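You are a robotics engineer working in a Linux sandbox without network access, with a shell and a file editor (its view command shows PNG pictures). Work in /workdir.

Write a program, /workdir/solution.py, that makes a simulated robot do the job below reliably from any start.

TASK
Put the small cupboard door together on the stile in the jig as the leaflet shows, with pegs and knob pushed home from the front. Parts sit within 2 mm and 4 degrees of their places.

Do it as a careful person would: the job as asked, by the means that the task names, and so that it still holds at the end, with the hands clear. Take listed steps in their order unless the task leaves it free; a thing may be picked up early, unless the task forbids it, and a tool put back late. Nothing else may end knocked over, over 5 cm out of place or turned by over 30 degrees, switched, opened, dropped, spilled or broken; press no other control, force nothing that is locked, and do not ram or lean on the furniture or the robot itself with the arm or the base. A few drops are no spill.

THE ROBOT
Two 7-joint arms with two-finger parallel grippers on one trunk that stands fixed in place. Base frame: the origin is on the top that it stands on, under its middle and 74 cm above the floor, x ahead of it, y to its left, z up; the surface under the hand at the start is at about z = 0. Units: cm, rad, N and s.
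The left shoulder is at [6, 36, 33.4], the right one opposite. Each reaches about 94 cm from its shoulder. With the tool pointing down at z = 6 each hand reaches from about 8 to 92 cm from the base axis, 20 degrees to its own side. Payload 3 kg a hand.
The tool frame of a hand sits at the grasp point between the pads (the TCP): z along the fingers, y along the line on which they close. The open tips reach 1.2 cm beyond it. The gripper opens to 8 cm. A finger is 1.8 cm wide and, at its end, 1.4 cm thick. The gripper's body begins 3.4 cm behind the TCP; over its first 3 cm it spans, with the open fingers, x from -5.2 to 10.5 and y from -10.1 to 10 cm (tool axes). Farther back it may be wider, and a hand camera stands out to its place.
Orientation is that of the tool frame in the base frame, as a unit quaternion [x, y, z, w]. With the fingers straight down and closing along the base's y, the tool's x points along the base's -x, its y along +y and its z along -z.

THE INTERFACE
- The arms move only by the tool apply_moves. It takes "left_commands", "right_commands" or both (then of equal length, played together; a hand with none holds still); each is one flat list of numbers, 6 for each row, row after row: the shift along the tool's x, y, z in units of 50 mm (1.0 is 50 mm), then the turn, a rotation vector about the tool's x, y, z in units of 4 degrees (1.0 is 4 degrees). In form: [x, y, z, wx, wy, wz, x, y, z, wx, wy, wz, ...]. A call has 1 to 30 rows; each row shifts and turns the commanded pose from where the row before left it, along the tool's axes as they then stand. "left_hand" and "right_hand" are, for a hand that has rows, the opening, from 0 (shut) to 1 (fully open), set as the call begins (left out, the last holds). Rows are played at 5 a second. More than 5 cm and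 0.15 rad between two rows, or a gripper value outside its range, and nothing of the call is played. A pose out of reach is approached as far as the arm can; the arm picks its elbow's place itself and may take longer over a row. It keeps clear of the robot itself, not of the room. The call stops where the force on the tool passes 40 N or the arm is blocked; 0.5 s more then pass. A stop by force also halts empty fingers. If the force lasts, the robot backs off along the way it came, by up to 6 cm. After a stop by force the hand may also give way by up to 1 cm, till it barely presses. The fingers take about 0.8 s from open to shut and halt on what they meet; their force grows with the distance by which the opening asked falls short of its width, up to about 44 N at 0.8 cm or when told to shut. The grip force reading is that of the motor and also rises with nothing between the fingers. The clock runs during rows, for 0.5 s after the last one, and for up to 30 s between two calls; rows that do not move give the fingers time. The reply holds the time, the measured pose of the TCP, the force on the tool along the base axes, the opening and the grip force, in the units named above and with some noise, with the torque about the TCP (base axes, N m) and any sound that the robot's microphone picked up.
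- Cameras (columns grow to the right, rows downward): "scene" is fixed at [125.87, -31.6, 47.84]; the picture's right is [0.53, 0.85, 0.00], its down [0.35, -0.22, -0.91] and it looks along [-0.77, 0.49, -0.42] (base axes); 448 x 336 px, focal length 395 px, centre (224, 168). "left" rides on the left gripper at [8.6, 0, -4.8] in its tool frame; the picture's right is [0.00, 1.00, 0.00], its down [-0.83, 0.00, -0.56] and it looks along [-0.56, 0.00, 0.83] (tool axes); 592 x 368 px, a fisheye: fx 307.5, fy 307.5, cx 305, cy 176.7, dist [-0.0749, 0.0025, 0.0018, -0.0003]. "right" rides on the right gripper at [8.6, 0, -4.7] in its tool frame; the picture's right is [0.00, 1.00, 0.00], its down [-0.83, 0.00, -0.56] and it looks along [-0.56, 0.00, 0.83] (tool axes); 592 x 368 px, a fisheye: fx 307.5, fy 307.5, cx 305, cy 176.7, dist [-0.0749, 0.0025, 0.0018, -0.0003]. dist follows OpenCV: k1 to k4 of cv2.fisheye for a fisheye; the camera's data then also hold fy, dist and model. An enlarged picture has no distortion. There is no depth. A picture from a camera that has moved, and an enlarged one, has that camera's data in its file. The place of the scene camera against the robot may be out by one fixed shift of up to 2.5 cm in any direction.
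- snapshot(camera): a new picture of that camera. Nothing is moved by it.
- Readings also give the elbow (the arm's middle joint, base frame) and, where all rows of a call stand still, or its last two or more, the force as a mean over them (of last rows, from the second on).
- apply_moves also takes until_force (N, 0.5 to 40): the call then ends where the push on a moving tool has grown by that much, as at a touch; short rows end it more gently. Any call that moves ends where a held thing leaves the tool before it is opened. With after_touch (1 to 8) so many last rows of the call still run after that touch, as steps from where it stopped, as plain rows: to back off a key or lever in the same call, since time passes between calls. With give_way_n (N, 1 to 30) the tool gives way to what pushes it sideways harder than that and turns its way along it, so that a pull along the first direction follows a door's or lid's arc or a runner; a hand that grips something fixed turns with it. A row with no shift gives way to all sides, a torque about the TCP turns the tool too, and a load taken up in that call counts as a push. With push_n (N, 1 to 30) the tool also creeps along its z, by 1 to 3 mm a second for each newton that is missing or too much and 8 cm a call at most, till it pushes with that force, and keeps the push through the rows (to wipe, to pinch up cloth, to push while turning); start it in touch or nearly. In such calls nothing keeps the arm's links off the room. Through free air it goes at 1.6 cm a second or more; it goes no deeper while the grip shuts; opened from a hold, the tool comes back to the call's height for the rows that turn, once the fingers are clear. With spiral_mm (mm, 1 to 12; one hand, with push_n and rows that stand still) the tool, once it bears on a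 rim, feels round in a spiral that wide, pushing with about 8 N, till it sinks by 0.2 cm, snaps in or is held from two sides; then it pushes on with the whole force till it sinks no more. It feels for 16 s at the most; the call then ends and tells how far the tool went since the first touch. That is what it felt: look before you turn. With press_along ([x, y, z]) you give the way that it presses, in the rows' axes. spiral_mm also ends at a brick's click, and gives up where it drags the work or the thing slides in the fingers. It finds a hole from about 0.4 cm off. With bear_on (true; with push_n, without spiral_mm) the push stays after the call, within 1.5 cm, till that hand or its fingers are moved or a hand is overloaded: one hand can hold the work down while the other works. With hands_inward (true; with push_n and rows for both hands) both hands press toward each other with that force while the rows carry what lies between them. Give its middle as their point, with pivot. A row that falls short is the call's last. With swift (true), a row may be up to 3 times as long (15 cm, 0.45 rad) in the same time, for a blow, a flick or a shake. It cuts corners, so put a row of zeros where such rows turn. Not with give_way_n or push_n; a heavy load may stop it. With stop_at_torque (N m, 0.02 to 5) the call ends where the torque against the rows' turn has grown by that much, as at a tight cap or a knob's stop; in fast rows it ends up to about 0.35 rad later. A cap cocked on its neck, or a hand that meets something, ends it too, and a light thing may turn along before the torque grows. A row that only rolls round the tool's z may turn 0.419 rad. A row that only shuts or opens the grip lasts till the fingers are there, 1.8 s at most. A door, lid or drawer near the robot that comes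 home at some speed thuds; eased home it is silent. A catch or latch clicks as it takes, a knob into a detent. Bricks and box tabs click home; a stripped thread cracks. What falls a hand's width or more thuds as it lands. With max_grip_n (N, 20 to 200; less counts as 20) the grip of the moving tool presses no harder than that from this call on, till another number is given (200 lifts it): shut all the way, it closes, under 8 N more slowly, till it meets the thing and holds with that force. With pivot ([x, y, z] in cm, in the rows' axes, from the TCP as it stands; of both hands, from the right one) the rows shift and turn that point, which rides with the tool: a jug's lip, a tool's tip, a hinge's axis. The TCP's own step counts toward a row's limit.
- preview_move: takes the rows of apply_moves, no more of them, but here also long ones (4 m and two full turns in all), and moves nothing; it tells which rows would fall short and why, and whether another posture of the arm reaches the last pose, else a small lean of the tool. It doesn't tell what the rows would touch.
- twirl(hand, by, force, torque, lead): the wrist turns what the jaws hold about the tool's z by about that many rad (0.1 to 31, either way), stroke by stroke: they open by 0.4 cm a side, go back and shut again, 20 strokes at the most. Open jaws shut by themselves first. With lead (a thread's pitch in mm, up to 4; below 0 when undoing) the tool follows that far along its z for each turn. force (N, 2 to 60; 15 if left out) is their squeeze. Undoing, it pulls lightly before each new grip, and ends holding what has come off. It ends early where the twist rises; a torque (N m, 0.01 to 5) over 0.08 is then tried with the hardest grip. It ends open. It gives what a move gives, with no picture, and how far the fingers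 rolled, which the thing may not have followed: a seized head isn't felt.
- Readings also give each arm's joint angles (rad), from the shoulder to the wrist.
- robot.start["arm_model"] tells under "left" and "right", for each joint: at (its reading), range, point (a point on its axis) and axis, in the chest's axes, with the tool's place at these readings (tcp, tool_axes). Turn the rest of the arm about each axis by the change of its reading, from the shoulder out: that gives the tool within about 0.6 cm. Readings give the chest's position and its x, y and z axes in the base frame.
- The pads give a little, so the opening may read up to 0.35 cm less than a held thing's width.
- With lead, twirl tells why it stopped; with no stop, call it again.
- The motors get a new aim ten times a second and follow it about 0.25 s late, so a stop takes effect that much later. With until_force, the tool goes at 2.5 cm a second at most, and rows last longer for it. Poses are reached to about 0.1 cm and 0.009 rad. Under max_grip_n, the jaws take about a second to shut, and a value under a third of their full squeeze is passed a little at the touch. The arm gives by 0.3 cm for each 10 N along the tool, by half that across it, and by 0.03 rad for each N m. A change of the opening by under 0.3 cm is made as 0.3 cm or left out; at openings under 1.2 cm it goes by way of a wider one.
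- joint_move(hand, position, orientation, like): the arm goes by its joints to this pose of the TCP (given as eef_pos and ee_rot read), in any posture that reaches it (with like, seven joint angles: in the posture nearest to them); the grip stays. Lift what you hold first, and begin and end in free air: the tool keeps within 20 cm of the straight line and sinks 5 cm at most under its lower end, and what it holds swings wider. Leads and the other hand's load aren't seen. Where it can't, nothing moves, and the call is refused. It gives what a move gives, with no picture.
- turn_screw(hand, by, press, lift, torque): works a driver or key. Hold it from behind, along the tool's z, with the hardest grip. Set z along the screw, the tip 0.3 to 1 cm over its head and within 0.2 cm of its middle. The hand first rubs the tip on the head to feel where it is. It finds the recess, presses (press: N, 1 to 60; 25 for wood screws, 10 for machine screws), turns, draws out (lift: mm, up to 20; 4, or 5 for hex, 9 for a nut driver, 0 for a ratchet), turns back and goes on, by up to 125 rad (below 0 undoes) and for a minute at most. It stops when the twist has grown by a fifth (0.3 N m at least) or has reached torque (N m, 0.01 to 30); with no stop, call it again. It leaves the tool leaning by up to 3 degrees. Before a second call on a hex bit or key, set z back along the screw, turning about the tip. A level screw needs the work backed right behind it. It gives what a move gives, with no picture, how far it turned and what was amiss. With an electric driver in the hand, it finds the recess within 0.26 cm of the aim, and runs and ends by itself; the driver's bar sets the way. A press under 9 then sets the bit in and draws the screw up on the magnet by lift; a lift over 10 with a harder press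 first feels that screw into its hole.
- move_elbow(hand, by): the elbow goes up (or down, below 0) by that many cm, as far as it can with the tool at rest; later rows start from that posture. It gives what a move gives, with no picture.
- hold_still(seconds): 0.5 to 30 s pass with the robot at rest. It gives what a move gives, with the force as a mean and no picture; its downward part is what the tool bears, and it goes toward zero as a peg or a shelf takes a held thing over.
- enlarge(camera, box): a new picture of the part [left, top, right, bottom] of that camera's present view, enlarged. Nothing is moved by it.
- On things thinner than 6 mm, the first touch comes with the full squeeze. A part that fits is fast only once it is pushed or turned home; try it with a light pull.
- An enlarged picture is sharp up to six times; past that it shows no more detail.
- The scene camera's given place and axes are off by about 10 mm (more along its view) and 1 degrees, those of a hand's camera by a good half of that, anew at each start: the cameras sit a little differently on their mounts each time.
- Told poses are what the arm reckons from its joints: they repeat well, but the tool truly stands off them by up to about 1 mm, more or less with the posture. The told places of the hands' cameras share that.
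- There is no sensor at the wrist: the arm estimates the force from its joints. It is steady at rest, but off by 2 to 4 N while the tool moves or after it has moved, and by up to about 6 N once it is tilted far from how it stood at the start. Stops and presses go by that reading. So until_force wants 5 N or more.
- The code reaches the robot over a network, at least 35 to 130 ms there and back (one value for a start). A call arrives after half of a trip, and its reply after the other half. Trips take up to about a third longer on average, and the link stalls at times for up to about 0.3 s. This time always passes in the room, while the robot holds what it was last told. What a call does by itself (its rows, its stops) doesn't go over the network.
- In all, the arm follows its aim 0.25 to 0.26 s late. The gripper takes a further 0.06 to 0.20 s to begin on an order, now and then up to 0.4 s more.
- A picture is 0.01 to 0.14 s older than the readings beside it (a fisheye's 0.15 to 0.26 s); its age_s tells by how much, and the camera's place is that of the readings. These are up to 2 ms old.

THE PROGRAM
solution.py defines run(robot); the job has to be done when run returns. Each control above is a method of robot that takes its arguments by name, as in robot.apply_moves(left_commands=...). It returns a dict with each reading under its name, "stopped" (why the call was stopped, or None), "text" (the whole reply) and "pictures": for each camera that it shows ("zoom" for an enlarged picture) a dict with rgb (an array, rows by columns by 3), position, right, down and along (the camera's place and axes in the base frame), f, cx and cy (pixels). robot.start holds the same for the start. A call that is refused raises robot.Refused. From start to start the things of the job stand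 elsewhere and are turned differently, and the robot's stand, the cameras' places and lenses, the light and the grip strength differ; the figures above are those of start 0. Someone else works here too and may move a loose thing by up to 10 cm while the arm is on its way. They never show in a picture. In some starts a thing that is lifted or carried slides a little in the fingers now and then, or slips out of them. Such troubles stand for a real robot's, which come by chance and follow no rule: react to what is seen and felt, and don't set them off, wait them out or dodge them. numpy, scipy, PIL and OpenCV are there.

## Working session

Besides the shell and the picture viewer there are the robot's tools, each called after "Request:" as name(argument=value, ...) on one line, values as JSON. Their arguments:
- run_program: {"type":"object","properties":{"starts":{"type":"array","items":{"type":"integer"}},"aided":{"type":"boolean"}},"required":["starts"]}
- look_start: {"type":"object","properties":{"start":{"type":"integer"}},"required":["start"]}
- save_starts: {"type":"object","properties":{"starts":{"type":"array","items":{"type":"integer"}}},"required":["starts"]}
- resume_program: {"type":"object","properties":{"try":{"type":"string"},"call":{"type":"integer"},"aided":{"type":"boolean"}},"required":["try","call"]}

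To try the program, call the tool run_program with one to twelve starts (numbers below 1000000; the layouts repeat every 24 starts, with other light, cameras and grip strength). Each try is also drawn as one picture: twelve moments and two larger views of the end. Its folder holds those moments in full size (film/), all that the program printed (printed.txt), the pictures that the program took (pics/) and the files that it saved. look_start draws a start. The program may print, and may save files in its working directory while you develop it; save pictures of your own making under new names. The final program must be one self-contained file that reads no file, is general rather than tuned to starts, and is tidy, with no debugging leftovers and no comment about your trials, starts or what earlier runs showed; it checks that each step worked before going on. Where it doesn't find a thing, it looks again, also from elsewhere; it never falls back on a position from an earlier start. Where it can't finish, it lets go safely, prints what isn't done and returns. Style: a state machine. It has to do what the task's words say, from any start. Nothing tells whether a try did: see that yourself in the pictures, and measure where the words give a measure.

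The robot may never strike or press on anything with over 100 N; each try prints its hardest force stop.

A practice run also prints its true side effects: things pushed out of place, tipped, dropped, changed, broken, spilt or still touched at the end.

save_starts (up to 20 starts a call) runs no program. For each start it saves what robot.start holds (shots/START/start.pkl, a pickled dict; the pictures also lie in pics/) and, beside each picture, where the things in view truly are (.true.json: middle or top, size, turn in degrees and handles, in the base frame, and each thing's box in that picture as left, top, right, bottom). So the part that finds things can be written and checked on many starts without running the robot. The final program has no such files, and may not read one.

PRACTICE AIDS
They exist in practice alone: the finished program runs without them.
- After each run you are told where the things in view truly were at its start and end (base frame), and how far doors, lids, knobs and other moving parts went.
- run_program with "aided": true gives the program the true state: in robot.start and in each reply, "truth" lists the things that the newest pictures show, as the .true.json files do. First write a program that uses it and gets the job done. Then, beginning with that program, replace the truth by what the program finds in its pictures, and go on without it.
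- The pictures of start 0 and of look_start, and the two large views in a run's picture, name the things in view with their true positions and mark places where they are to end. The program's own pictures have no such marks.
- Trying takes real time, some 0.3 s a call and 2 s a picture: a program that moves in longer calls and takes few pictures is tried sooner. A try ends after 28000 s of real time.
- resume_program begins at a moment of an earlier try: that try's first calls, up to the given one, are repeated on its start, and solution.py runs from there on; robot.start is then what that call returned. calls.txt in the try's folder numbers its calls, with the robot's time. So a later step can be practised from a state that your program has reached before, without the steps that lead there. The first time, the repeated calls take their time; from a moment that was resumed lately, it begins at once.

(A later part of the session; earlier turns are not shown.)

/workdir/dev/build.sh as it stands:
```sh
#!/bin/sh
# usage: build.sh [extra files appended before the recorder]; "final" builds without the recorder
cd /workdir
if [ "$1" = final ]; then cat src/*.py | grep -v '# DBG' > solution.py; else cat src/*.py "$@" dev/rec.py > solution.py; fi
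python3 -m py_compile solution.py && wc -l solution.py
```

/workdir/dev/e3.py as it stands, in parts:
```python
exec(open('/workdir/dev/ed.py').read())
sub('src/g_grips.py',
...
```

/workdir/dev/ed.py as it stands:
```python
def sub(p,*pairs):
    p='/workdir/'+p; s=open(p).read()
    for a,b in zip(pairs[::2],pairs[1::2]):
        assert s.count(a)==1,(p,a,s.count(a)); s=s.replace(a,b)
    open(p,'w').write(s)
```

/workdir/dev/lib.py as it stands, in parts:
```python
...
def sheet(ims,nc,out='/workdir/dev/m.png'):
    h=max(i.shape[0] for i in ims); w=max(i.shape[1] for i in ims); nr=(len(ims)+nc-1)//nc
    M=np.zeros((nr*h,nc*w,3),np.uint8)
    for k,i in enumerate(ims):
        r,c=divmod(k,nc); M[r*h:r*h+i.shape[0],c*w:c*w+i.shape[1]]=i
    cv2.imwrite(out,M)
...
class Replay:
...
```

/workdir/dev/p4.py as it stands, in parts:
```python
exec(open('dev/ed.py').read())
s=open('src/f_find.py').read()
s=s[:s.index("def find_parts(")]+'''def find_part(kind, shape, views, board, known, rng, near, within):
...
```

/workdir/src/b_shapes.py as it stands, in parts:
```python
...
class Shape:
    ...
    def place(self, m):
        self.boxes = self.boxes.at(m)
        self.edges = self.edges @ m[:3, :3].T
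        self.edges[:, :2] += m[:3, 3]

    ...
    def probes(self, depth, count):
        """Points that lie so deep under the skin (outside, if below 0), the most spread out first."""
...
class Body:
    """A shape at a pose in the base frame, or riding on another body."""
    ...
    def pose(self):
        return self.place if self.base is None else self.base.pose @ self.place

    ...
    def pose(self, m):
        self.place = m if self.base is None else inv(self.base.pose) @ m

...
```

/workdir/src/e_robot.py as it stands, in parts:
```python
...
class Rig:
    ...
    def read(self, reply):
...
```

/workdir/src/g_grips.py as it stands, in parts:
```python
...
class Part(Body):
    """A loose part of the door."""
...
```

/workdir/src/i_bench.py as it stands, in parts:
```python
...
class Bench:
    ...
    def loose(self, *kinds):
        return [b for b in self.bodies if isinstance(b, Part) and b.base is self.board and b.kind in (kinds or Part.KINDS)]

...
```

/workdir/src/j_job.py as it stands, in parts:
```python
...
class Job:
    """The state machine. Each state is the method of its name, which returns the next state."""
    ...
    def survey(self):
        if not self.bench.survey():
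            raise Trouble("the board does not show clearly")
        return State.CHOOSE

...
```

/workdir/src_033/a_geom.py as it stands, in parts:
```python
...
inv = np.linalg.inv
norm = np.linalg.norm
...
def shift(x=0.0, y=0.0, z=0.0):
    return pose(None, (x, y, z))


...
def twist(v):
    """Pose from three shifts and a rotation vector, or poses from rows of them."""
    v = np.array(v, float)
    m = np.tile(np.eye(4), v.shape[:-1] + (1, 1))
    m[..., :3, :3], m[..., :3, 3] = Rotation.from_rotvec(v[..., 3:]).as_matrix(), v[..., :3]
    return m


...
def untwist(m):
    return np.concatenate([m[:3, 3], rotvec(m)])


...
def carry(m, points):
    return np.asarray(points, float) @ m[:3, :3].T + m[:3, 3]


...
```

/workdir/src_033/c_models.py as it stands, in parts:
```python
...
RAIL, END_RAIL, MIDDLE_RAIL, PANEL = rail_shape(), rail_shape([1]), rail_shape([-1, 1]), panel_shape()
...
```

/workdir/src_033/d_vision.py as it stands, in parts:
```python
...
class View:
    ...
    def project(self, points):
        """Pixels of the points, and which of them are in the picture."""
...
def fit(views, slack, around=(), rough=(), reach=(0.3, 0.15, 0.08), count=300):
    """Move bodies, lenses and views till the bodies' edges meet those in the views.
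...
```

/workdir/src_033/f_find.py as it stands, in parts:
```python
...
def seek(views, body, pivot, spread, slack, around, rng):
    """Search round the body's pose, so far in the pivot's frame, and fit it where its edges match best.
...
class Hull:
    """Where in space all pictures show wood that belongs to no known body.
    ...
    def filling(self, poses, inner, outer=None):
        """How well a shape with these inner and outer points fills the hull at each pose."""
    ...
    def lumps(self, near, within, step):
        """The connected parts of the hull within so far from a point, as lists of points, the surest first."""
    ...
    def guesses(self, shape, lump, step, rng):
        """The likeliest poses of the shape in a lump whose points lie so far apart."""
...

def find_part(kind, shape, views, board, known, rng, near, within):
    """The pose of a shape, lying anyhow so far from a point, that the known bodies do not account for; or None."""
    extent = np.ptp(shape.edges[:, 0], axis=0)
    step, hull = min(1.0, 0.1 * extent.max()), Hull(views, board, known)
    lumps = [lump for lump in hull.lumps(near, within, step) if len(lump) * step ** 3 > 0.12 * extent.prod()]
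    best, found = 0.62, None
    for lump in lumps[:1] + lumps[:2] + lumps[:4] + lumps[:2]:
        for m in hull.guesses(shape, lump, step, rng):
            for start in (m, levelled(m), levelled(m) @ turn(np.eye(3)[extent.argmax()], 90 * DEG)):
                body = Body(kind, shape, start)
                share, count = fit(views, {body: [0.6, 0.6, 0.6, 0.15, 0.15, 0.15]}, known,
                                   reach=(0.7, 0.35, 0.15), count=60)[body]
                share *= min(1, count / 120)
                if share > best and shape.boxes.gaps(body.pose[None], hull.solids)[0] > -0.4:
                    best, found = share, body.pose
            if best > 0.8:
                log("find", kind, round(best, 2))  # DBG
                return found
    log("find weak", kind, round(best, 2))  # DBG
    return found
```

```bash
cd /workdir; export OMP_NUM_THREADS=1; cat dev/rec.py | head -80; cat > dev/t66.py <<'EOF'
exec(open('/workdir/dev/lib.py').read())
def checkpoint(j): pass
R=Replay('runs/037_start52',31); job=Job(R); b=job.bench
b.survey()
pickle.dump((b.views and None,),open('/tmp/x.pkl','wb'))
views=b.views
tops=[b.board.pose@twist([-4.085,11.837,4.4,1.081,1.376,1.411]), b.board.pose@twist([-5.75,12.42,2.44,1.103,1.35,1.308])]
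for m in tops:
    body=Body('rail',RAIL,m); print(fit(views,{body:[.6,.6,.6,.15,.15,.15]},b.bodies,reach=(.7,.35,.15),count=60)[body], untwist(inv(b.board.pose)@body.pose))
hull=Hull(views,b.board,b.bodies)
L=hull.lumps(b.board.middle,60,1.0); print([(len(l),carry(inv(b.board.pose),l.mean(0)).round(1)) for l in L[:8]])
inner, outer = RAIL.probes(0.2, 60), RAIL.probes(-0.6, 40)
print('fill true',hull.filling(np.array(tops),inner,outer),hull.filling(np.array(tops),inner))
for k in range(3):
  for m in hull.guesses(RAIL,L[0],1.0,b.rng):
    P=inv(b.board.pose)@m; print(P[:3,3].round(1),P[:3,2].round(2),P[2,:3].round(2),hull.filling(m[None],inner,outer))
ims=[]
for v in views:
    px,ok=v.project(tops[0][:3,3][None])
    if ok[0]:
        x,y=px[0].astype(int); r=int(10*v.f/norm(v.eye-tops[0][:3,3])); im=cv2.copyMakeBorder(v.rgb[...,::-1],r,r,r,r,0)[y:y+2*r,x:x+2*r]; ims.append(cv2.resize(im,(300,300),interpolation=cv2.INTER_CUBIC))
sheet(ims,5)
EOF
python3 dev/t66.py
```

```text
import pickle, time as _time, os
np.set_printoptions(precision=3, suppress=True, linewidth=200)
_R=[None]; _LOG=open('log.txt','w'); _K=[0]
def log(*a):
    a=[' '.join(f'{getattr(k,"kind",k)[:5]}:{v[0]:.2f}/{v[1]}' for k,v in x.items()) if isinstance(x,dict) else ' '.join(map(str,x)) if isinstance(x,list) else x for x in a]
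    print(f'[{_R[0].n} t{_R[0].time:.0f}]' if _R[0] else '',*a,file=_LOG,flush=True)
def _draw(v,bodies):
    im=v.rgb[...,::-1].copy(); scr=boxes_of(bodies)
    for k,b in enumerate(bodies):
        pts,n=v.outline(b,scr,500)
        if len(pts):
            for p in v.project(carry(b.pose,pts))[0]: im[int(p[1]+.5),int(p[0]+.5)]=[(0,255,0),(0,0,255),(255,0,255),(0,255,255)][k%4]
    return im
def keep(views,bodies,tag):
    os.makedirs('k',exist_ok=True); _K[0]+=1; n=_R[0].n if _R[0] else _K[0]
    ims=[_draw(v,bodies) for v in views]; h=max(i.shape[0] for i in ims)
    cv2.imwrite(f'k/{n:04d}_{tag}.jpg',np.hstack([np.pad(i,((0,h-i.shape[0]),(0,0),(0,0))) for i in ims]),[1,92])
    pickle.dump(([(v.rgb,v.pose,v.f,v.centre) for v in views],[(b.kind,b.pose) for b in bodies]),open(f'k/{n:04d}_{tag}.pkl','wb'))
def _pack(r):
    r=dict(r); r['pictures']={c:{**p,'rgb':cv2.imencode('.png',p['rgb'])[1].tobytes()} for c,p in r.get('pictures',{}).items()}
    return r
class Rec:
    def __init__(s,robot):
        s.r=robot; s.start=robot.start; s.Refused=robot.Refused; s.f=open('rec.pkl','wb'); pickle.dump(('start',{},_pack(robot.start)),s.f); s.n=0; s.truth=robot.start.get('truth'); s.time=0; _R[0]=s
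    def __getattr__(s,name):
        def call(**kw):
            s.n+=1
            try: r=getattr(s.r,name)(**kw)
            except s.Refused as e:
                log('   [refused]',name,e); pickle.dump((name,kw,str(e)),s.f); s.f.flush(); raise
            pickle.dump((name,kw,_pack(r)),s.f); s.f.flush()
            s.time=r.get('time',s.time)
            if r.get('truth'): s.truth=r['truth']
            if r['stopped'] and 'as was asked' not in r['stopped']: log(f'   [{name} stopped]',r['stopped'][:85])
            if 'heard:' in r.get('text',''): log('   [sound]',r['text'].split('heard:')[1].split('\n')[0])
            return r
        return call
def _named():
    G=globals(); N={k:v for k,v in G.items() if not k.startswith('_') and isinstance(v,(type,list,Shape))}
    for k,(sh,g) in Part.KINDS.items(): N['grips '+k]=g
    return N
def checkpoint(job):
    ids={id(v):k for k,v in _named().items()}; ids[id(job.rig.robot)]='robot'; ids[id(job.bench.views)]='views'
    class P(pickle.Pickler):
        def persistent_id(s,o): return ids.get(id(o))
    os.makedirs('ck',exist_ok=True); P(open(f'ck/{_R[0].n:04d}.pkl','wb')).dump((_R[0].n,job))
def restored(robot,path='/workdir/dev/resume.pkl'):
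    N={**_named(),'robot':robot,'views':[]}
    class U(pickle.Unpickler):
        def persistent_load(s,k): return N[k]
    n,job=U(open(path,'rb')).load()
    if _R[0]: _R[0].n=n
    job.rig.read(robot.start); return job
_run=run
def run(robot):
    t=_time.time()
    try: _run(Rec(robot))
    except Trouble as e: log('TROUBLE',e); print('TROUBLE',e)
    finally: print('real',round(_time.time()-t),'cpu',round(_time.process_time()))
scene [0.32, 0.88]
[array([-0.298, -0.086,  0.644,  0.003,  0.012,  0.005]), array([-0.052, -0.506,  1.204, -0.007,  0.009, -0.019]), array([ 0.309,  2.001,  1.659,  0.001, -0.016,  0.01 ])] [np.float64(0.01), np.float64(0.02), np.float64(0.02), np.float64(0.03), np.float64(0.02), np.float64(0.02), np.float64(0.02), np.float64(0.02), np.float64(0.01), np.float64(0.01)]
board {<__main__.Body object at 0x7f09b0e681a0>: (0.8819095477386935, 1990), <__main__.Body object at 0x7f09b152a710>: (0.9236037934668072, 1898), <__main__.Part object at 0x7f09b0e68440>: (0.9540657976412167, 1611), <__main__.Part object at 0x7f09b152ac10>: (0.9226804123711341, 388), <__main__.Part object at 0x7f09b152ad50>: (0.8284671532846716, 274)}
find rail 0.85
found rail [-11.909 -16.706   2.404  -0.826   1.689  -1.698]
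find weak rail 0.62
find weak rail 0.62
(0.7916666666666666, 600) [-4.102 11.815  4.441  1.088  1.389  1.414]
(0.4729981378026071, 537) [-5.775 12.438  2.431  1.099  1.344  1.306]
[(118, array([-4.4, 12. ,  3.3])), (47, array([-4.7, 23.1,  2.6])), (85, array([24.2,  3.5, 13.7])), (67, array([ 8.2, 25.7,  5.5])), (76, array([-19.7, -21.7,   6.4])), (46, array([ -6.7, -21.4,   8.2])), (33, array([  3.4, -19.4,   7.2])), (20, array([-5.3, 27.9, 13.2]))]
fill true [0.538 0.559] [0.644 0.808]
[-5.9 12.   2.4] [-1.   -0.08  0.01] [-0.06  1.    0.01] [0.672]
[-2.9 11.9  3.2] [ 0.94  0.34 -0.06] [-0.98  0.2  -0.06] [0.669]
[-4.4 11.5  3.2] [-0.98 -0.2  -0.03] [-0.79 -0.61 -0.03] [0.695]
[-4.7 12.4  3.1] [-0.98 -0.13 -0.12] [ 0.05  0.99 -0.12] [0.657]
[-6.2 12.1  2.3] [-0.98 -0.19 -0.01] [-0.05  1.   -0.01] [0.68]
[-2.8 11.9  3.4] [0.94 0.33 0.  ] [-0.98  0.19  0.  ] [0.673]
[-4.  11.8  3. ] [-0.97 -0.25 -0.  ] [-0.79 -0.62 -0.  ] [0.699]
[-4.3 12.2  2.6] [-0.98 -0.18 -0.02] [ 0.21  0.98 -0.02] [0.649]
[-6.2 12.1  2.3] [-0.98 -0.19  0.03] [-0.05  1.    0.03] [0.667]
[-2.8 11.9  3.3] [0.95 0.3  0.05] [-0.98  0.17  0.05] [0.664]
[-4.1 11.6  3. ] [-0.97 -0.23 -0.01] [-0.74 -0.68 -0.01] [0.691]
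[-4.4 12.3  2.5] [-0.99 -0.17 -0.03] [ 0.19  0.98 -0.03] [0.645]
```

View /workdir/dev/m.png

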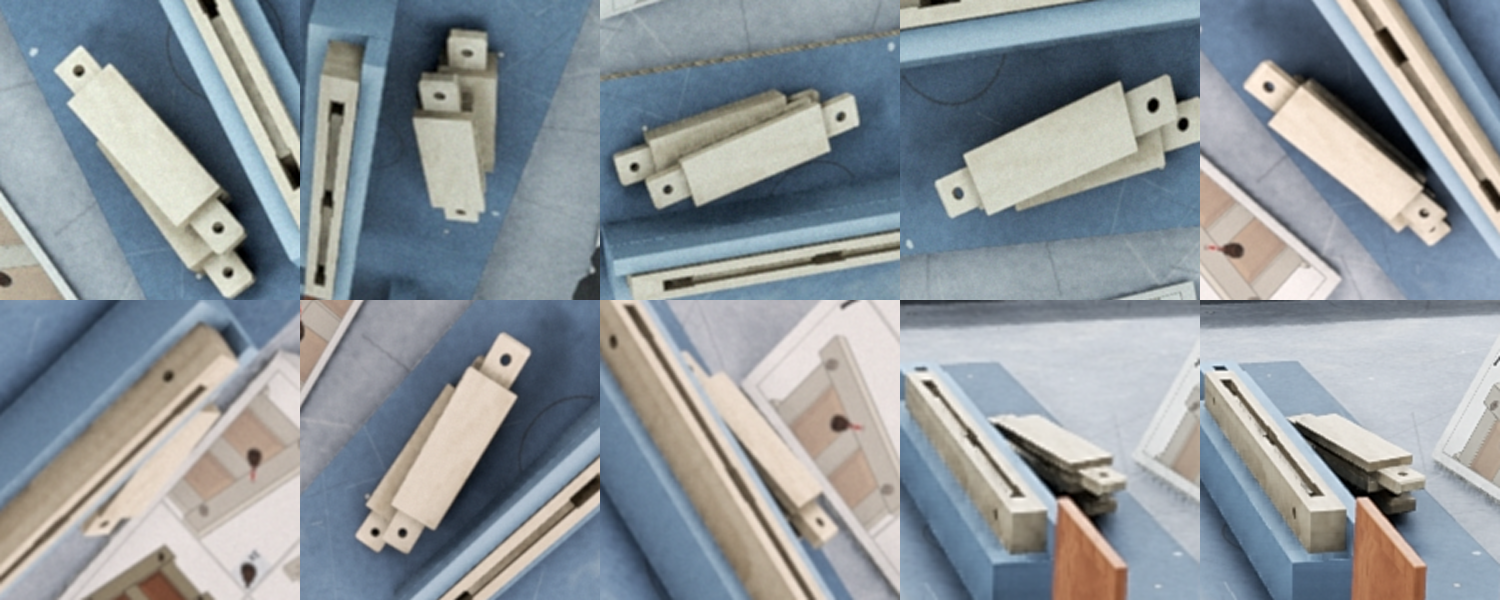

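```bash
cd /workdir; export OMP_NUM_THREADS=1; python3 - <<'EOF'
exec(open('dev/ed.py').read())
sub('src/f_find.py',
'''    """The pose of a shape, lying anyhow so far from a point, that the known bodies do not account for; or None."""
''',
'''    """The pose of a shape, lying anyhow so far from a point, that the known bodies do not account for; or None.

    A heap fills more of the hull than one part does, so the last round also seeks round each guess.
    """
''',
'''    best, found = 0.62, None
    for lump in lumps[:1] + lumps[:2] + lumps[:4] + lumps[:2]:
''',
'''    best, found, slack = 0.62, None, [0.6, 0.6, 0.6, 0.15, 0.15, 0.15]
    for lump, heap in [(lump, False) for lump in lumps[:1] + lumps[:4]] + [(lump, True) for lump in lumps[:2]]:
        if heap and best > 0.72:
            break
''',
'''                share, count = fit(views, {body: [0.6, 0.6, 0.6, 0.15, 0.15, 0.15]}, known,
                                   reach=(0.7, 0.35, 0.15), count=60)[body]
''',
'''                if heap and start is not m:
                    seek(views, body, shift(*body.middle), [1.8 * step] * 3 + [0.03, 0.03, 0.15], slack, known, rng)
                share, count = fit(views, {body: slack}, known, reach=(0.7, 0.35, 0.15), count=60)[body]
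''')
EOF
cat > dev/t67.py <<'EOF'
exec(open('/workdir/dev/lib.py').read())
def checkpoint(j): pass
def log(*a): print(*a) if 'find' in a[0] or 'seek' in a[0] else None
R=Replay(sys.argv[1],31); job=Job(R); b=job.bench
t=time.time(); b.survey(); print('survey',time.time()-t)
views=b.views
rails=[p for p in b.loose('rail') if p.place[1,3]>8]
for p in rails: b.bodies.remove(p)
for k in range(4):
    known=list(b.bodies)
    for n in range(2):
        t=time.time(); m=find_part('rail',RAIL,views,b.board,known,b.rng,b.board.middle,60)
        print('  ->',None if m is None else untwist(inv(b.board.pose)@m),round(time.time()-t,1),flush=True)
        if m is None: break
        known.append(Body('rail',RAIL,m))
EOF
(python3 dev/t67.py runs/037_start52 > /tmp/a0.txt 2>&1 &  python3 dev/t67.py runs/032_start4 > /tmp/a1.txt 2>&1; wait); cut -c1-130 /tmp/a0.txt /tmp/a1.txt
```

```text
Traceback (most recent call last):
  File "/workdir/dev/t67.py", line 5, in <module>
    t=time.time(); b.survey(); print('survey',time.time()-t)
                   ~~~~~~~~^^
  File "<string>", line 1993, in survey
  File "/workdir/dev/t67.py", line 3, in log
    def log(*a): print(*a) if 'find' in a[0] or 'seek' in a[0] else None
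                              ^^^^^^^^^^^^^^
ValueError: The truth value of an array with more than one element is ambiguous. Use a.any() or a.all()
Traceback (most recent call last):
  File "/workdir/dev/t67.py", line 5, in <module>
    t=time.time(); b.survey(); print('survey',time.time()-t)
                   ~~~~~~~~^^
  File "<string>", line 1993, in survey
  File "/workdir/dev/t67.py", line 3, in log
    def log(*a): print(*a) if 'find' in a[0] or 'seek' in a[0] else None
                              ^^^^^^^^^^^^^^
ValueError: The truth value of an array with more than one element is ambiguous. Use a.any() or a.all()
```

```bash
cd /workdir; export OMP_NUM_THREADS=1; sed -i "s/def log(\*a): print(\*a) if .*/def log(*a): print(*a) if isinstance(a[0],str) and 'find' in a[0] else None/" dev/t67.py; (python3 dev/t67.py runs/037_start52 > /tmp/a0.txt 2>&1 &  python3 dev/t67.py runs/032_start4 > /tmp/a1.txt 2>&1; wait); cut -c1-130 /tmp/a0.txt /tmp/a1.txt
```

```text
find rail 0.85
find rail 0.81
find weak rail 0.79
survey 39.534340143203735
find rail 0.82
  -> [-4.114 11.806  4.448  1.333 -1.008 -1.025] 16.3
find weak rail 0.78
  -> [-5.782 12.435  2.433  1.104  1.345  1.311] 8.9
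find rail 0.81
  -> [-4.113 11.805  4.449  1.333 -1.009 -1.025] 15.2
find weak rail 0.78
  -> [-5.771 12.438  2.434  1.105  1.346  1.31 ] 9.0
find rail 0.81
  -> [-4.113 11.805  4.448  1.333 -1.009 -1.026] 16.2
find weak rail 0.77
  -> [-5.774 12.438  2.44   1.105  1.344  1.312] 9.7
find rail 0.81
  -> [-4.113 11.805  4.448  1.332 -1.009 -1.025] 16.4
find weak rail 0.78
  -> [-5.774 12.438  2.443  1.104  1.344  1.312] 8.3
find rail 0.86
find rail 0.85
find rail 0.8
survey 25.812792539596558
find rail 0.86
  -> [-4.082 11.788  4.451  1.318 -1.023 -1.01 ] 1.3
find rail 0.83
  -> [-5.745 12.433  2.506 -1.148 -1.326  1.349] 22.6
find rail 0.84
  -> [-4.083 11.781  4.456  1.321 -1.021 -1.013] 1.4
find rail 0.83
  -> [-5.741 12.436  2.497 -1.145 -1.326  1.349] 18.6
find rail 0.85
  -> [-4.083 11.781  4.456  1.319 -1.022 -1.011] 1.3
find rail 0.8
  -> [-5.754 12.431  2.497  1.27  -1.097 -1.062] 22.5
find rail 0.84
  -> [-4.083 11.783  4.456  1.321 -1.022 -1.012] 1.3
find rail 0.82
  -> [-5.743 12.435  2.497 -1.147 -1.325  1.35 ] 22.7
```

```bash
cd /workdir; export OMP_NUM_THREADS=1; cat > dev/t68.py <<'EOF'
exec(open('/workdir/dev/lib.py').read())
def checkpoint(j): pass
def log(*a): pass
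src=open('src/f_find.py').read(); src=src[src.index('def find_part'):].replace('best, found, slack = 0.62','best, found, slack = 0.1').replace('    log("find weak"','    print("  ",kind,round(best,2),None if found is None else carry(inv(board.pose),found[:3,3]).round(1),flush=True)\n    log("find weak"').replace('def find_part','def fp2')
exec(src)
for d in sys.argv[1:]:
    R=Replay(d,31); job=Job(R); b=job.bench
    try: b.survey()
    except End as e: print(d,e); continue
    print(d,len(b.lost))
    for kind in ('rail','peg','knob','panel'):
        t=time.time(); fp2(kind,Part.KINDS[kind][0],b.views,b.board,b.bodies,b.rng,b.board.middle,60 if kind in 'rail panel' else 20)
EOF
(timeout 550 python3 dev/t68.py runs/037_start24 runs/037_start32 runs/037_start38 > /tmp/a0.txt 2>&1 &  timeout 550 python3 dev/t68.py runs/037_start46 runs/037_start55 runs/037_start83 > /tmp/a1.txt 2>&1; wait); cut -c1-130 /tmp/a0.txt /tmp/a1.txt
```

```text
runs/037_start24 0
   rail 0.1 None
   peg 0.1 None
   knob 0.1 None
   panel 0.58 [-46.3 -15.1  13.7]
runs/037_start32 0
   rail 0.42 [-50.9 -18.6  10.6]
   peg 0.45 [ 3.1 19.3 14.6]
   knob 0.1 None
   panel 0.43 [ 3.9 22.5  5.5]
runs/037_start38 0
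   rail 0.3 [-0.9 31.6  5.8]
   peg 0.39 [-19.1 -19.6   5.8]
   knob 0.36 [ -6.  -20.1   5.7]
   panel 0.35 [ -2.9 -22.4   9.9]
runs/037_start46 call 32: recorded enlarge, asked enlarge
runs/037_start55 0
   rail 0.1 None
   peg 0.1 None
   knob 0.1 None
   panel 0.54 [-49.6  -6.8  13.7]
runs/037_start83 0
   rail 0.37 [ 19.8 -19.2   4.6]
   peg 0.4 [ -8.8 -19.6   6.4]
   knob 0.36 [ 20.2 -18.5   3.6]
   panel 0.47 [ 3.  25.4  6.6]
```

```bash
cd /workdir; rm -rf src_037; cp -r src src_037; dev/build.sh
```

```text
2882 solution.py
```

Request:
run_program(starts=[86,87,88,89,90,91,92,93,94,95,96,97], aided=true)

```text
start 86: the program ran to its end; ended at 918 s after 600 calls; force stops 0; side effects: none; picture: runs/038_start86/film.png
truly, at the start (base frame, cm): knob stile middle [54.8, 15.2, 3.0], turned 135.0 degrees; end rail middle [66.3, 12.1, 2.4], turned 31.0 degrees; middle rail middle [52.7, -18.5, 2.4], turned -121.0 degrees; end rail middle [33.8, -2.3, 2.4], turned -121.0 degrees; cherry door panel middle [26.5, 22.3, 6.5], turned 135.0 degrees; cherry door panel middle [21.2, 17.0, 6.5], turned 135.0 degrees; walnut peg middle [41.8, 28.4, 3.2], turned 135.0 degrees; walnut peg middle [38.7, 31.6, 3.2], turned 135.0 degrees; walnut peg middle [35.5, 34.7, 3.2], turned 135.0 degrees; walnut peg middle [32.3, 37.9, 3.2], turned 135.0 degrees; walnut door knob middle [32.7, 28.5, 3.2], turned 135.0 degrees; hinge stile middle [43.5, 3.9, 6.0], turned 135.0 degrees; door board middle [47.0, 7.4, 3.6], turned 135.0 degrees
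truly, at the end (base frame, cm): knob stile middle [43.5, 3.9, 18.2], turned 135.0 degrees; end rail middle [36.4, 10.9, 12.1], turned -45.0 degrees; middle rail middle [43.5, 3.9, 12.1], turned -45.0 degrees; end rail middle [50.5, -3.2, 12.1], turned 135.0 degrees; cherry door panel middle [47.0, 0.3, 12.1], turned 135.0 degrees; cherry door panel middle [40.0, 7.4, 12.1], turned 135.0 degrees; walnut peg middle [36.9, 11.5, 6.3], turned 136.0 degrees; walnut peg middle [51.0, -2.7, 6.3], turned 136.0 degrees; walnut peg middle [51.0, -2.7, 17.9], turned 136.0 degrees; walnut peg middle [36.9, 11.5, 17.9], turned 138.0 degrees; walnut door knob middle [44.3, 4.8, 17.8], turned 136.0 degrees
The door is together.
real 1646 cpu 234

start 87: the program ran to its end; ended at 1372 s after 807 calls; force stops 0; side effects: none; picture: runs/038_start87/film.png
truly, at the start (base frame, cm): knob stile middle [54.8, 15.2, 3.0], turned 135.0 degrees; end rail middle [60.0, -6.4, 2.4], turned -174.0 degrees; middle rail middle [80.9, -6.8, 2.4], turned 47.0 degrees; end rail middle [49.5, -16.3, 2.4], turned -171.0 degrees; cherry door panel middle [26.5, 22.3, 6.5], turned 135.0 degrees; cherry door panel middle [21.2, 17.0, 6.5], turned 135.0 degrees; walnut peg middle [41.8, 28.4, 3.2], turned 135.0 degrees; walnut peg middle [38.7, 31.6, 3.2], turned 135.0 degrees; walnut peg middle [35.5, 34.7, 3.2], turned 135.0 degrees; walnut peg middle [32.3, 37.9, 3.2], turned 135.0 degrees; walnut door knob middle [32.7, 28.5, 3.2], turned 135.0 degrees; hinge stile middle [43.5, 3.9, 6.0], turned 135.0 degrees; door board middle [47.0, 7.4, 3.6], turned 135.0 degrees
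truly, at the end (base frame, cm): knob stile middle [43.5, 3.8, 18.2], turned -45.0 degrees; end rail middle [36.4, 10.9, 12.1], turned -45.0 degrees; middle rail middle [43.5, 3.8, 12.1], turned 135.0 degrees; end rail middle [50.6, -3.2, 12.1], turned 135.0 degrees; cherry door panel middle [47.1, 0.3, 12.1], turned 135.0 degrees; cherry door panel middle [40.0, 7.4, 12.1], turned 135.0 degrees; walnut peg middle [51.1, -2.7, 6.3], turned 136.0 degrees; walnut peg middle [36.9, 11.4, 6.3], turned 136.0 degrees; walnut peg middle [51.1, -2.8, 17.9], turned 136.0 degrees; walnut peg middle [36.9, 11.3, 17.9], turned 138.0 degrees; walnut door knob middle [44.4, 4.7, 17.8], turned 136.0 degrees
The door is together.
real 2254 cpu 424

start 88: the program ran to its end; ended at 869 s after 564 calls; force stops 0; side effects: none; picture: runs/038_start88/film.png
truly, at the start (base frame, cm): knob stile middle [54.8, 15.2, 3.0], turned 135.0 degrees; end rail middle [49.0, -14.5, 2.4], turned 74.0 degrees; middle rail middle [78.1, -10.6, 8.3], turned 158.0 degrees; end rail middle [62.7, -18.5, 2.4], turned 131.0 degrees; cherry door panel middle [26.5, 22.3, 6.5], turned 135.0 degrees; cherry door panel middle [21.2, 17.0, 6.5], turned 135.0 degrees; walnut peg middle [41.8, 28.4, 3.2], turned 135.0 degrees; walnut peg middle [38.7, 31.6, 3.2], turned 135.0 degrees; walnut peg middle [35.5, 34.7, 3.2], turned 135.0 degrees; walnut peg middle [32.3, 37.9, 3.2], turned 135.0 degrees; walnut door knob middle [32.7, 28.5, 3.2], turned 135.0 degrees; hinge stile middle [43.5, 3.9, 6.0], turned 135.0 degrees; door board middle [47.0, 7.4, 3.6], turned 135.0 degrees
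truly, at the end (base frame, cm): knob stile middle [43.5, 4.0, 18.2], turned 135.0 degrees; end rail middle [36.4, 11.0, 12.1], turned -45.0 degrees; middle rail middle [43.5, 3.9, 12.1], turned 135.0 degrees; end rail middle [50.6, -3.1, 12.1], turned 135.0 degrees; cherry door panel middle [47.0, 0.4, 12.1], turned 135.0 degrees; cherry door panel middle [39.9, 7.5, 12.1], turned 135.0 degrees; walnut peg middle [51.1, -2.7, 6.3], turned 134.0 degrees; walnut peg middle [36.9, 11.5, 6.3], turned 134.0 degrees; walnut peg middle [51.1, -2.6, 17.9], turned 133.0 degrees; walnut peg middle [37.0, 11.6, 17.9], turned 138.0 degrees; walnut door knob middle [44.4, 4.9, 17.9], turned 135.0 degrees
The door is together.
real 1493 cpu 203

start 89: the program ran to its end; ended at 895 s after 588 calls; force stops 0; side effects: none; picture: runs/038_start89/film.png
truly, at the start (base frame, cm): knob stile middle [54.8, 8.1, 3.0], turned 135.0 degrees; end rail middle [41.3, -26.4, 5.0], turned 83.0 degrees; middle rail middle [63.3, 7.6, 2.4], turned 48.0 degrees; end rail middle [37.6, -17.9, 1.0], turned -130.0 degrees; cherry door panel middle [26.5, 15.2, 6.5], turned 135.0 degrees; cherry door panel middle [21.2, 9.9, 6.5], turned 135.0 degrees; walnut peg middle [41.8, 21.3, 3.2], turned 135.0 degrees; walnut peg middle [38.6, 24.5, 3.2], turned 135.0 degrees; walnut peg middle [35.5, 27.7, 3.2], turned 135.0 degrees; walnut peg middle [32.3, 30.9, 3.2], turned 135.0 degrees; walnut door knob middle [32.7, 21.4, 3.2], turned 135.0 degrees; hinge stile middle [43.5, -3.2, 6.0], turned 135.0 degrees; door board middle [47.0, 0.4, 3.6], turned 135.0 degrees; cupboard door leaflet middle [19.7, -19.8, 13.3], turned 134.0 degrees
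truly, at the end (base frame, cm): knob stile middle [43.5, -3.2, 18.2], turned 135.0 degrees; end rail middle [50.6, -10.2, 12.1], turned 135.0 degrees; middle rail middle [43.5, -3.2, 12.1], turned -45.0 degrees; end rail middle [36.4, 3.9, 12.1], turned -45.0 degrees; cherry door panel middle [47.0, -6.7, 12.1], turned 135.0 degrees; cherry door panel middle [39.9, 0.4, 12.1], turned 135.0 degrees; walnut peg middle [51.0, -9.7, 6.3], turned 136.0 degrees; walnut peg middle [36.9, 4.4, 6.3], turned 136.0 degrees; walnut peg middle [51.2, -9.7, 17.9], turned 136.0 degrees; walnut peg middle [37.0, 4.4, 17.9], turned 135.0 degrees; walnut door knob middle [44.4, -2.3, 17.8], turned 136.0 degrees
The door is together.
real 1641 cpu 230

start 90: the program ran to its end; ended at 849 s after 565 calls; force stops 0; side effects: none; picture: runs/038_start90/film.png
truly, at the start (base frame, cm): knob stile middle [58.3, 11.7, 3.0], turned 135.0 degrees; end rail middle [63.5, 1.0, 2.4], turned 42.0 degrees; middle rail middle [68.7, -24.1, 2.4], turned 123.0 degrees; end rail middle [64.5, 13.1, 2.4], turned -125.0 degrees; cherry door panel middle [30.1, 18.7, 6.5], turned 135.0 degrees; cherry door panel middle [24.8, 13.4, 6.5], turned 135.0 degrees; walnut peg middle [45.4, 24.8, 3.2], turned 135.0 degrees; walnut peg middle [42.2, 28.0, 3.2], turned 135.0 degrees; walnut peg middle [39.0, 31.2, 3.2], turned 135.0 degrees; walnut peg middle [35.8, 34.4, 3.2], turned 135.0 degrees; walnut door knob middle [36.2, 24.9, 3.2], turned 135.0 degrees; hinge stile middle [47.0, 0.3, 6.0], turned 135.0 degrees; door board middle [50.6, 3.9, 3.6], turned 135.0 degrees
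truly, at the end (base frame, cm): knob stile middle [47.1, 0.3, 18.2], turned 135.0 degrees; end rail middle [40.0, 7.4, 12.1], turned -45.0 degrees; middle rail middle [47.1, 0.3, 12.1], turned 135.0 degrees; end rail middle [54.1, -6.8, 12.1], turned 135.0 degrees; cherry door panel middle [43.6, 3.8, 12.1], turned 135.0 degrees; cherry door panel middle [50.6, -3.2, 12.1], turned 135.0 degrees; walnut peg middle [54.6, -6.3, 6.3], turned 136.0 degrees; walnut peg middle [40.4, 7.9, 6.3], turned 135.0 degrees; walnut peg middle [54.7, -6.3, 17.9], turned 136.0 degrees; walnut peg middle [40.5, 7.8, 17.9], turned 138.0 degrees; walnut door knob middle [48.0, 1.2, 17.9], turned 136.0 degrees
The door is together.
real 1502 cpu 199

start 91: the program ran to its end; ended at 993 s after 640 calls; force stops 0; side effects: none; picture: runs/038_start91/film.png
truly, at the start (base frame, cm): knob stile middle [54.8, 8.1, 3.0], turned 135.0 degrees; end rail middle [63.8, -12.0, 2.4], turned -52.0 degrees; middle rail middle [76.9, -14.6, 2.4], turned -16.0 degrees; end rail middle [62.1, -26.8, 2.4], turned 149.0 degrees; cherry door panel middle [26.5, 15.2, 6.5], turned 135.0 degrees; cherry door panel middle [21.2, 9.9, 6.5], turned 135.0 degrees; walnut peg middle [41.8, 21.3, 3.2], turned 135.0 degrees; walnut peg middle [38.6, 24.5, 3.2], turned 135.0 degrees; walnut peg middle [35.5, 27.7, 3.2], turned 135.0 degrees; walnut peg middle [32.3, 30.9, 3.2], turned 135.0 degrees; walnut door knob middle [32.7, 21.4, 3.2], turned 135.0 degrees; hinge stile middle [43.5, -3.2, 6.0], turned 135.0 degrees; door board middle [47.0, 0.4, 3.6], turned 135.0 degrees; cupboard door leaflet middle [24.3, -23.4, 13.3], turned 131.0 degrees
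truly, at the end (base frame, cm): knob stile middle [43.4, -3.2, 18.2], turned 135.0 degrees; end rail middle [36.4, 3.9, 12.1], turned -45.0 degrees; middle rail middle [43.4, -3.2, 12.1], turned -45.0 degrees; end rail middle [50.5, -10.2, 12.1], turned 135.0 degrees; cherry door panel middle [47.0, -6.7, 12.1], turned 135.0 degrees; cherry door panel middle [39.9, 0.4, 12.1], turned 135.0 degrees; walnut peg middle [51.1, -9.8, 6.3], turned 136.0 degrees; walnut peg middle [36.9, 4.4, 6.3], turned 136.0 degrees; walnut peg middle [51.1, -9.7, 17.9], turned 134.0 degrees; walnut peg middle [36.9, 4.4, 17.9], turned 135.0 degrees; walnut door knob middle [44.4, -2.3, 17.8], turned 136.0 degrees
The door is together.
real 1787 cpu 230

start 92: the program ran to its end; ended at 917 s after 594 calls; force stops 0; side effects: none; picture: runs/038_start92/film.png
truly, at the start (base frame, cm): knob stile middle [61.8, 29.3, 3.0], turned 135.0 degrees; end rail middle [66.7, -9.0, 2.4], turned -78.0 degrees; middle rail middle [68.1, 28.8, 2.4], turned 60.0 degrees; end rail middle [50.7, 10.0, 2.4], turned 59.0 degrees; cherry door panel middle [33.6, 36.4, 6.5], turned 135.0 degrees; cherry door panel middle [28.3, 31.1, 6.5], turned 135.0 degrees; walnut peg middle [48.9, 42.5, 3.2], turned 135.0 degrees; walnut peg middle [45.7, 45.7, 3.2], turned 135.0 degrees; walnut peg middle [42.5, 48.9, 3.2], turned 135.0 degrees; walnut peg middle [39.4, 52.1, 3.2], turned 135.0 degrees; walnut door knob middle [39.8, 42.6, 3.2], turned 135.0 degrees; hinge stile middle [50.6, 18.0, 6.0], turned 135.0 degrees; cupboard door leaflet middle [26.5, 7.9, 13.3], turned 137.0 degrees; door board middle [54.1, 21.6, 3.6], turned 135.0 degrees
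truly, at the end (base frame, cm): knob stile middle [50.5, 18.1, 18.2], turned 135.0 degrees; end rail middle [57.6, 11.0, 12.1], turned 135.0 degrees; middle rail middle [50.5, 18.1, 12.1], turned 135.0 degrees; end rail middle [43.5, 25.2, 12.1], turned -45.0 degrees; cherry door panel middle [54.0, 14.6, 12.1], turned 135.0 degrees; cherry door panel middle [47.0, 21.6, 12.1], turned 135.0 degrees; walnut peg middle [43.9, 25.6, 6.3], turned 136.0 degrees; walnut peg middle [58.1, 11.4, 17.9], turned 136.0 degrees; walnut peg middle [44.0, 25.6, 17.9], turned 136.0 degrees; walnut peg middle [58.1, 11.5, 6.3], turned 136.0 degrees; walnut door knob middle [51.4, 19.0, 17.9], turned 136.0 degrees; folded orange t-shirt middle [44.4, -51.8, 3.1], turned -44.0 degrees
The door is together.
real 1607 cpu 233

start 93: the program ran to its end; ended at 995 s after 642 calls; force stops 0; side effects: none; picture: runs/038_start93/film.png
truly, at the start (base frame, cm): knob stile middle [54.8, 15.2, 3.0], turned 135.0 degrees; end rail middle [66.0, -22.5, 8.3], turned 172.0 degrees; middle rail middle [45.6, -19.0, 1.6], turned 137.0 degrees; end rail middle [73.4, -9.1, 2.4], turned -39.0 degrees; cherry door panel middle [26.5, 22.3, 6.5], turned 135.0 degrees; cherry door panel middle [21.2, 17.0, 6.5], turned 135.0 degrees; walnut peg middle [41.8, 28.4, 3.2], turned 135.0 degrees; walnut peg middle [38.6, 31.6, 3.2], turned 135.0 degrees; walnut peg middle [35.5, 34.8, 3.2], turned 135.0 degrees; walnut peg middle [32.3, 37.9, 3.2], turned 135.0 degrees; walnut door knob middle [32.7, 28.5, 3.2], turned 135.0 degrees; hinge stile middle [43.5, 3.9, 6.0], turned 135.0 degrees; door board middle [47.0, 7.4, 3.6], turned 135.0 degrees
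truly, at the end (base frame, cm): knob stile middle [43.4, 3.9, 18.2], turned 135.0 degrees; end rail middle [36.3, 11.0, 12.1], turned -45.0 degrees; middle rail middle [43.4, 3.9, 12.1], turned 135.0 degrees; end rail middle [50.5, -3.2, 12.1], turned 135.0 degrees; cherry door panel middle [46.9, 0.4, 12.1], turned 135.0 degrees; cherry door panel middle [39.9, 7.5, 12.1], turned 135.0 degrees; walnut peg middle [51.0, -2.6, 6.3], turned 136.0 degrees; walnut peg middle [36.8, 11.5, 6.3], turned 136.0 degrees; walnut peg middle [51.0, -2.6, 17.9], turned 136.0 degrees; walnut peg middle [36.8, 11.5, 17.9], turned 138.0 degrees; walnut door knob middle [44.3, 4.9, 17.8], turned 136.0 degrees
The door is together.
real 1710 cpu 253

start 94: the program ran to its end; ended at 958 s after 602 calls; force stops 0; side effects: none; picture: runs/038_start94/film.png
truly, at the start (base frame, cm): knob stile middle [54.8, 8.1, 3.0], turned 135.0 degrees; end rail middle [70.7, -25.2, 2.4], turned 49.0 degrees; middle rail middle [62.6, -7.1, 2.4], turned -84.0 degrees; end rail middle [59.9, 9.4, 2.4], turned -132.0 degrees; cherry door panel middle [26.5, 15.2, 6.5], turned 135.0 degrees; cherry door panel middle [21.2, 9.9, 6.5], turned 135.0 degrees; walnut peg middle [41.8, 21.3, 3.2], turned 135.0 degrees; walnut peg middle [38.6, 24.5, 3.2], turned 135.0 degrees; walnut peg middle [35.5, 27.7, 3.2], turned 135.0 degrees; walnut peg middle [32.3, 30.9, 3.2], turned 135.0 degrees; walnut door knob middle [32.7, 21.4, 3.2], turned 135.0 degrees; hinge stile middle [43.5, -3.2, 6.0], turned 135.0 degrees; door board middle [47.0, 0.4, 3.6], turned 135.0 degrees; cupboard door leaflet middle [23.1, -22.3, 13.3], turned 144.0 degrees
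truly, at the end (base frame, cm): knob stile middle [43.4, -3.2, 18.2], turned 135.0 degrees; end rail middle [50.5, -10.2, 12.1], turned 135.0 degrees; middle rail middle [43.4, -3.2, 12.1], turned -45.0 degrees; end rail middle [36.4, 3.9, 12.1], turned -45.0 degrees; cherry door panel middle [47.0, -6.7, 12.1], turned 135.0 degrees; cherry door panel middle [39.9, 0.4, 12.1], turned 135.0 degrees; walnut peg middle [51.0, -9.8, 6.3], turned 136.0 degrees; walnut peg middle [51.0, -9.7, 17.9], turned 138.0 degrees; walnut peg middle [36.9, 4.4, 6.3], turned 136.0 degrees; walnut peg middle [36.9, 4.4, 17.9], turned 134.0 degrees; walnut door knob middle [44.3, -2.3, 17.8], turned 136.0 degrees
The door is together.
real 1623 cpu 210

start 95: the program ran to its end; ended at 829 s after 560 calls; force stops 0; side effects: none; picture: runs/038_start95/film.png
truly, at the start (base frame, cm): knob stile middle [54.8, 15.2, 3.0], turned 135.0 degrees; end rail middle [71.4, 1.6, 2.4], turned -118.0 degrees; middle rail middle [64.9, -16.4, 2.4], turned -147.0 degrees; end rail middle [57.3, -2.6, 2.4], turned -14.0 degrees; cherry door panel middle [26.5, 22.3, 6.5], turned 135.0 degrees; cherry door panel middle [21.2, 17.0, 6.5], turned 135.0 degrees; walnut peg middle [41.8, 28.4, 3.2], turned 135.0 degrees; walnut peg middle [38.6, 31.6, 3.2], turned 135.0 degrees; walnut peg middle [35.5, 34.8, 3.2], turned 135.0 degrees; walnut peg middle [32.3, 37.9, 3.2], turned 135.0 degrees; walnut door knob middle [32.7, 28.5, 3.2], turned 135.0 degrees; hinge stile middle [43.5, 3.9, 6.0], turned 135.0 degrees; door board middle [47.0, 7.4, 3.6], turned 135.0 degrees; cupboard door leaflet middle [24.6, -20.0, 13.3], turned 130.0 degrees
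truly, at the end (base frame, cm): knob stile middle [43.5, 3.9, 18.2], turned 135.0 degrees; end rail middle [36.4, 11.0, 12.1], turned -45.0 degrees; middle rail middle [43.5, 3.9, 12.1], turned 135.0 degrees; end rail middle [50.6, -3.2, 12.1], turned 135.0 degrees; cherry door panel middle [47.0, 0.4, 12.1], turned 135.0 degrees; cherry door panel middle [39.9, 7.5, 12.1], turned 135.0 degrees; walnut peg middle [36.9, 11.4, 6.3], turned 136.0 degrees; walnut peg middle [51.1, -2.7, 6.3], turned 136.0 degrees; walnut peg middle [51.1, -2.6, 17.9], turned 136.0 degrees; walnut peg middle [36.9, 11.6, 17.9], turned 138.0 degrees; walnut door knob middle [44.4, 4.8, 17.8], turned 136.0 degrees
The door is together.
real 1462 cpu 195

start 96: the program ran to its end; ended at 442 s after 219 calls; force stops 0; side effects: none; picture: runs/038_start96/film.png
truly, at the start (base frame, cm): knob stile middle [58.3, 11.7, 3.0], turned 135.0 degrees; end rail middle [83.5, -5.2, 2.4], turned -178.0 degrees; middle rail middle [78.7, -0.8, 8.3], turned -57.0 degrees; end rail middle [49.4, -10.2, 2.4], turned -151.0 degrees; cherry door panel middle [30.1, 18.7, 6.5], turned 135.0 degrees; cherry door panel middle [24.8, 13.4, 6.5], turned 135.0 degrees; walnut peg middle [45.4, 24.8, 3.2], turned 135.0 degrees; walnut peg middle [42.2, 28.0, 3.2], turned 135.0 degrees; walnut peg middle [39.0, 31.2, 3.2], turned 135.0 degrees; walnut peg middle [35.8, 34.4, 3.2], turned 135.0 degrees; walnut door knob middle [36.2, 24.9, 3.2], turned 135.0 degrees; hinge stile middle [47.0, 0.3, 6.0], turned 135.0 degrees; door board middle [50.6, 3.9, 3.6], turned 135.0 degrees
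truly, at the end (base frame, cm): knob stile middle [58.3, 11.7, 3.0], turned 135.0 degrees; end rail middle [86.4, -6.4, 2.7], turned 45.0 degrees; middle rail middle [47.0, 0.3, 12.1], turned -45.0 degrees; end rail middle [54.1, -6.7, 12.1], turned 135.0 degrees; cherry door panel middle [30.1, 18.7, 6.5], turned 135.0 degrees; cherry door panel middle [24.8, 13.4, 6.5], turned 135.0 degrees; walnut peg middle [45.4, 24.9, 3.2], turned 135.0 degrees; walnut peg middle [42.2, 28.0, 3.2], turned 135.0 degrees; walnut peg middle [39.0, 31.2, 3.2], turned 135.0 degrees; walnut peg middle [35.8, 34.4, 3.2], turned 135.0 degrees; walnut door knob middle [36.2, 24.9, 3.2], turned 135.0 degrees
Not done: end rail, panel, panel, knob stile, peg, peg, peg, peg, knob (no hand can get at the rail)
real 848 cpu 173

start 97: the program ran to its end; ended at 848 s after 566 calls; force stops 0; side effects: none; picture: runs/038_start97/film.png
truly, at the start (base frame, cm): knob stile middle [54.8, 8.1, 3.0], turned 135.0 degrees; end rail middle [50.6, -21.1, 2.4], turned -52.0 degrees; middle rail middle [55.6, -27.2, 2.4], turned -109.0 degrees; end rail middle [74.3, -14.1, 2.4], turned -46.0 degrees; cherry door panel middle [26.5, 15.2, 6.5], turned 135.0 degrees; cherry door panel middle [21.2, 9.9, 6.5], turned 135.0 degrees; walnut peg middle [41.8, 21.3, 3.2], turned 135.0 degrees; walnut peg middle [38.6, 24.5, 3.2], turned 135.0 degrees; walnut peg middle [35.5, 27.7, 3.2], turned 135.0 degrees; walnut peg middle [32.3, 30.9, 3.2], turned 135.0 degrees; walnut door knob middle [32.7, 21.4, 3.2], turned 135.0 degrees; hinge stile middle [43.5, -3.2, 6.0], turned 135.0 degrees; door board middle [47.0, 0.4, 3.6], turned 135.0 degrees; cupboard door leaflet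 middle [23.2, -26.5, 13.3], turned 130.0 degrees
truly, at the end (base frame, cm): knob stile middle [43.5, -3.2, 18.2], turned 135.0 degrees; end rail middle [50.6, -10.3, 12.1], turned 135.0 degrees; middle rail middle [43.5, -3.2, 12.1], turned -45.0 degrees; end rail middle [36.4, 3.9, 12.1], turned -45.0 degrees; cherry door panel middle [47.1, -6.7, 12.1], turned 135.0 degrees; cherry door panel middle [40.0, 0.3, 12.1], turned 135.0 degrees; walnut peg middle [36.9, 4.4, 6.3], turned 136.0 degrees; walnut peg middle [51.1, -9.8, 6.3], turned 135.0 degrees; walnut peg middle [51.1, -9.8, 17.9], turned 134.0 degrees; walnut peg middle [36.9, 4.3, 17.9], turned 136.0 degrees; walnut door knob middle [44.4, -2.3, 17.8], turned 136.0 degrees
The door is together.
real 1574 cpu 200
```

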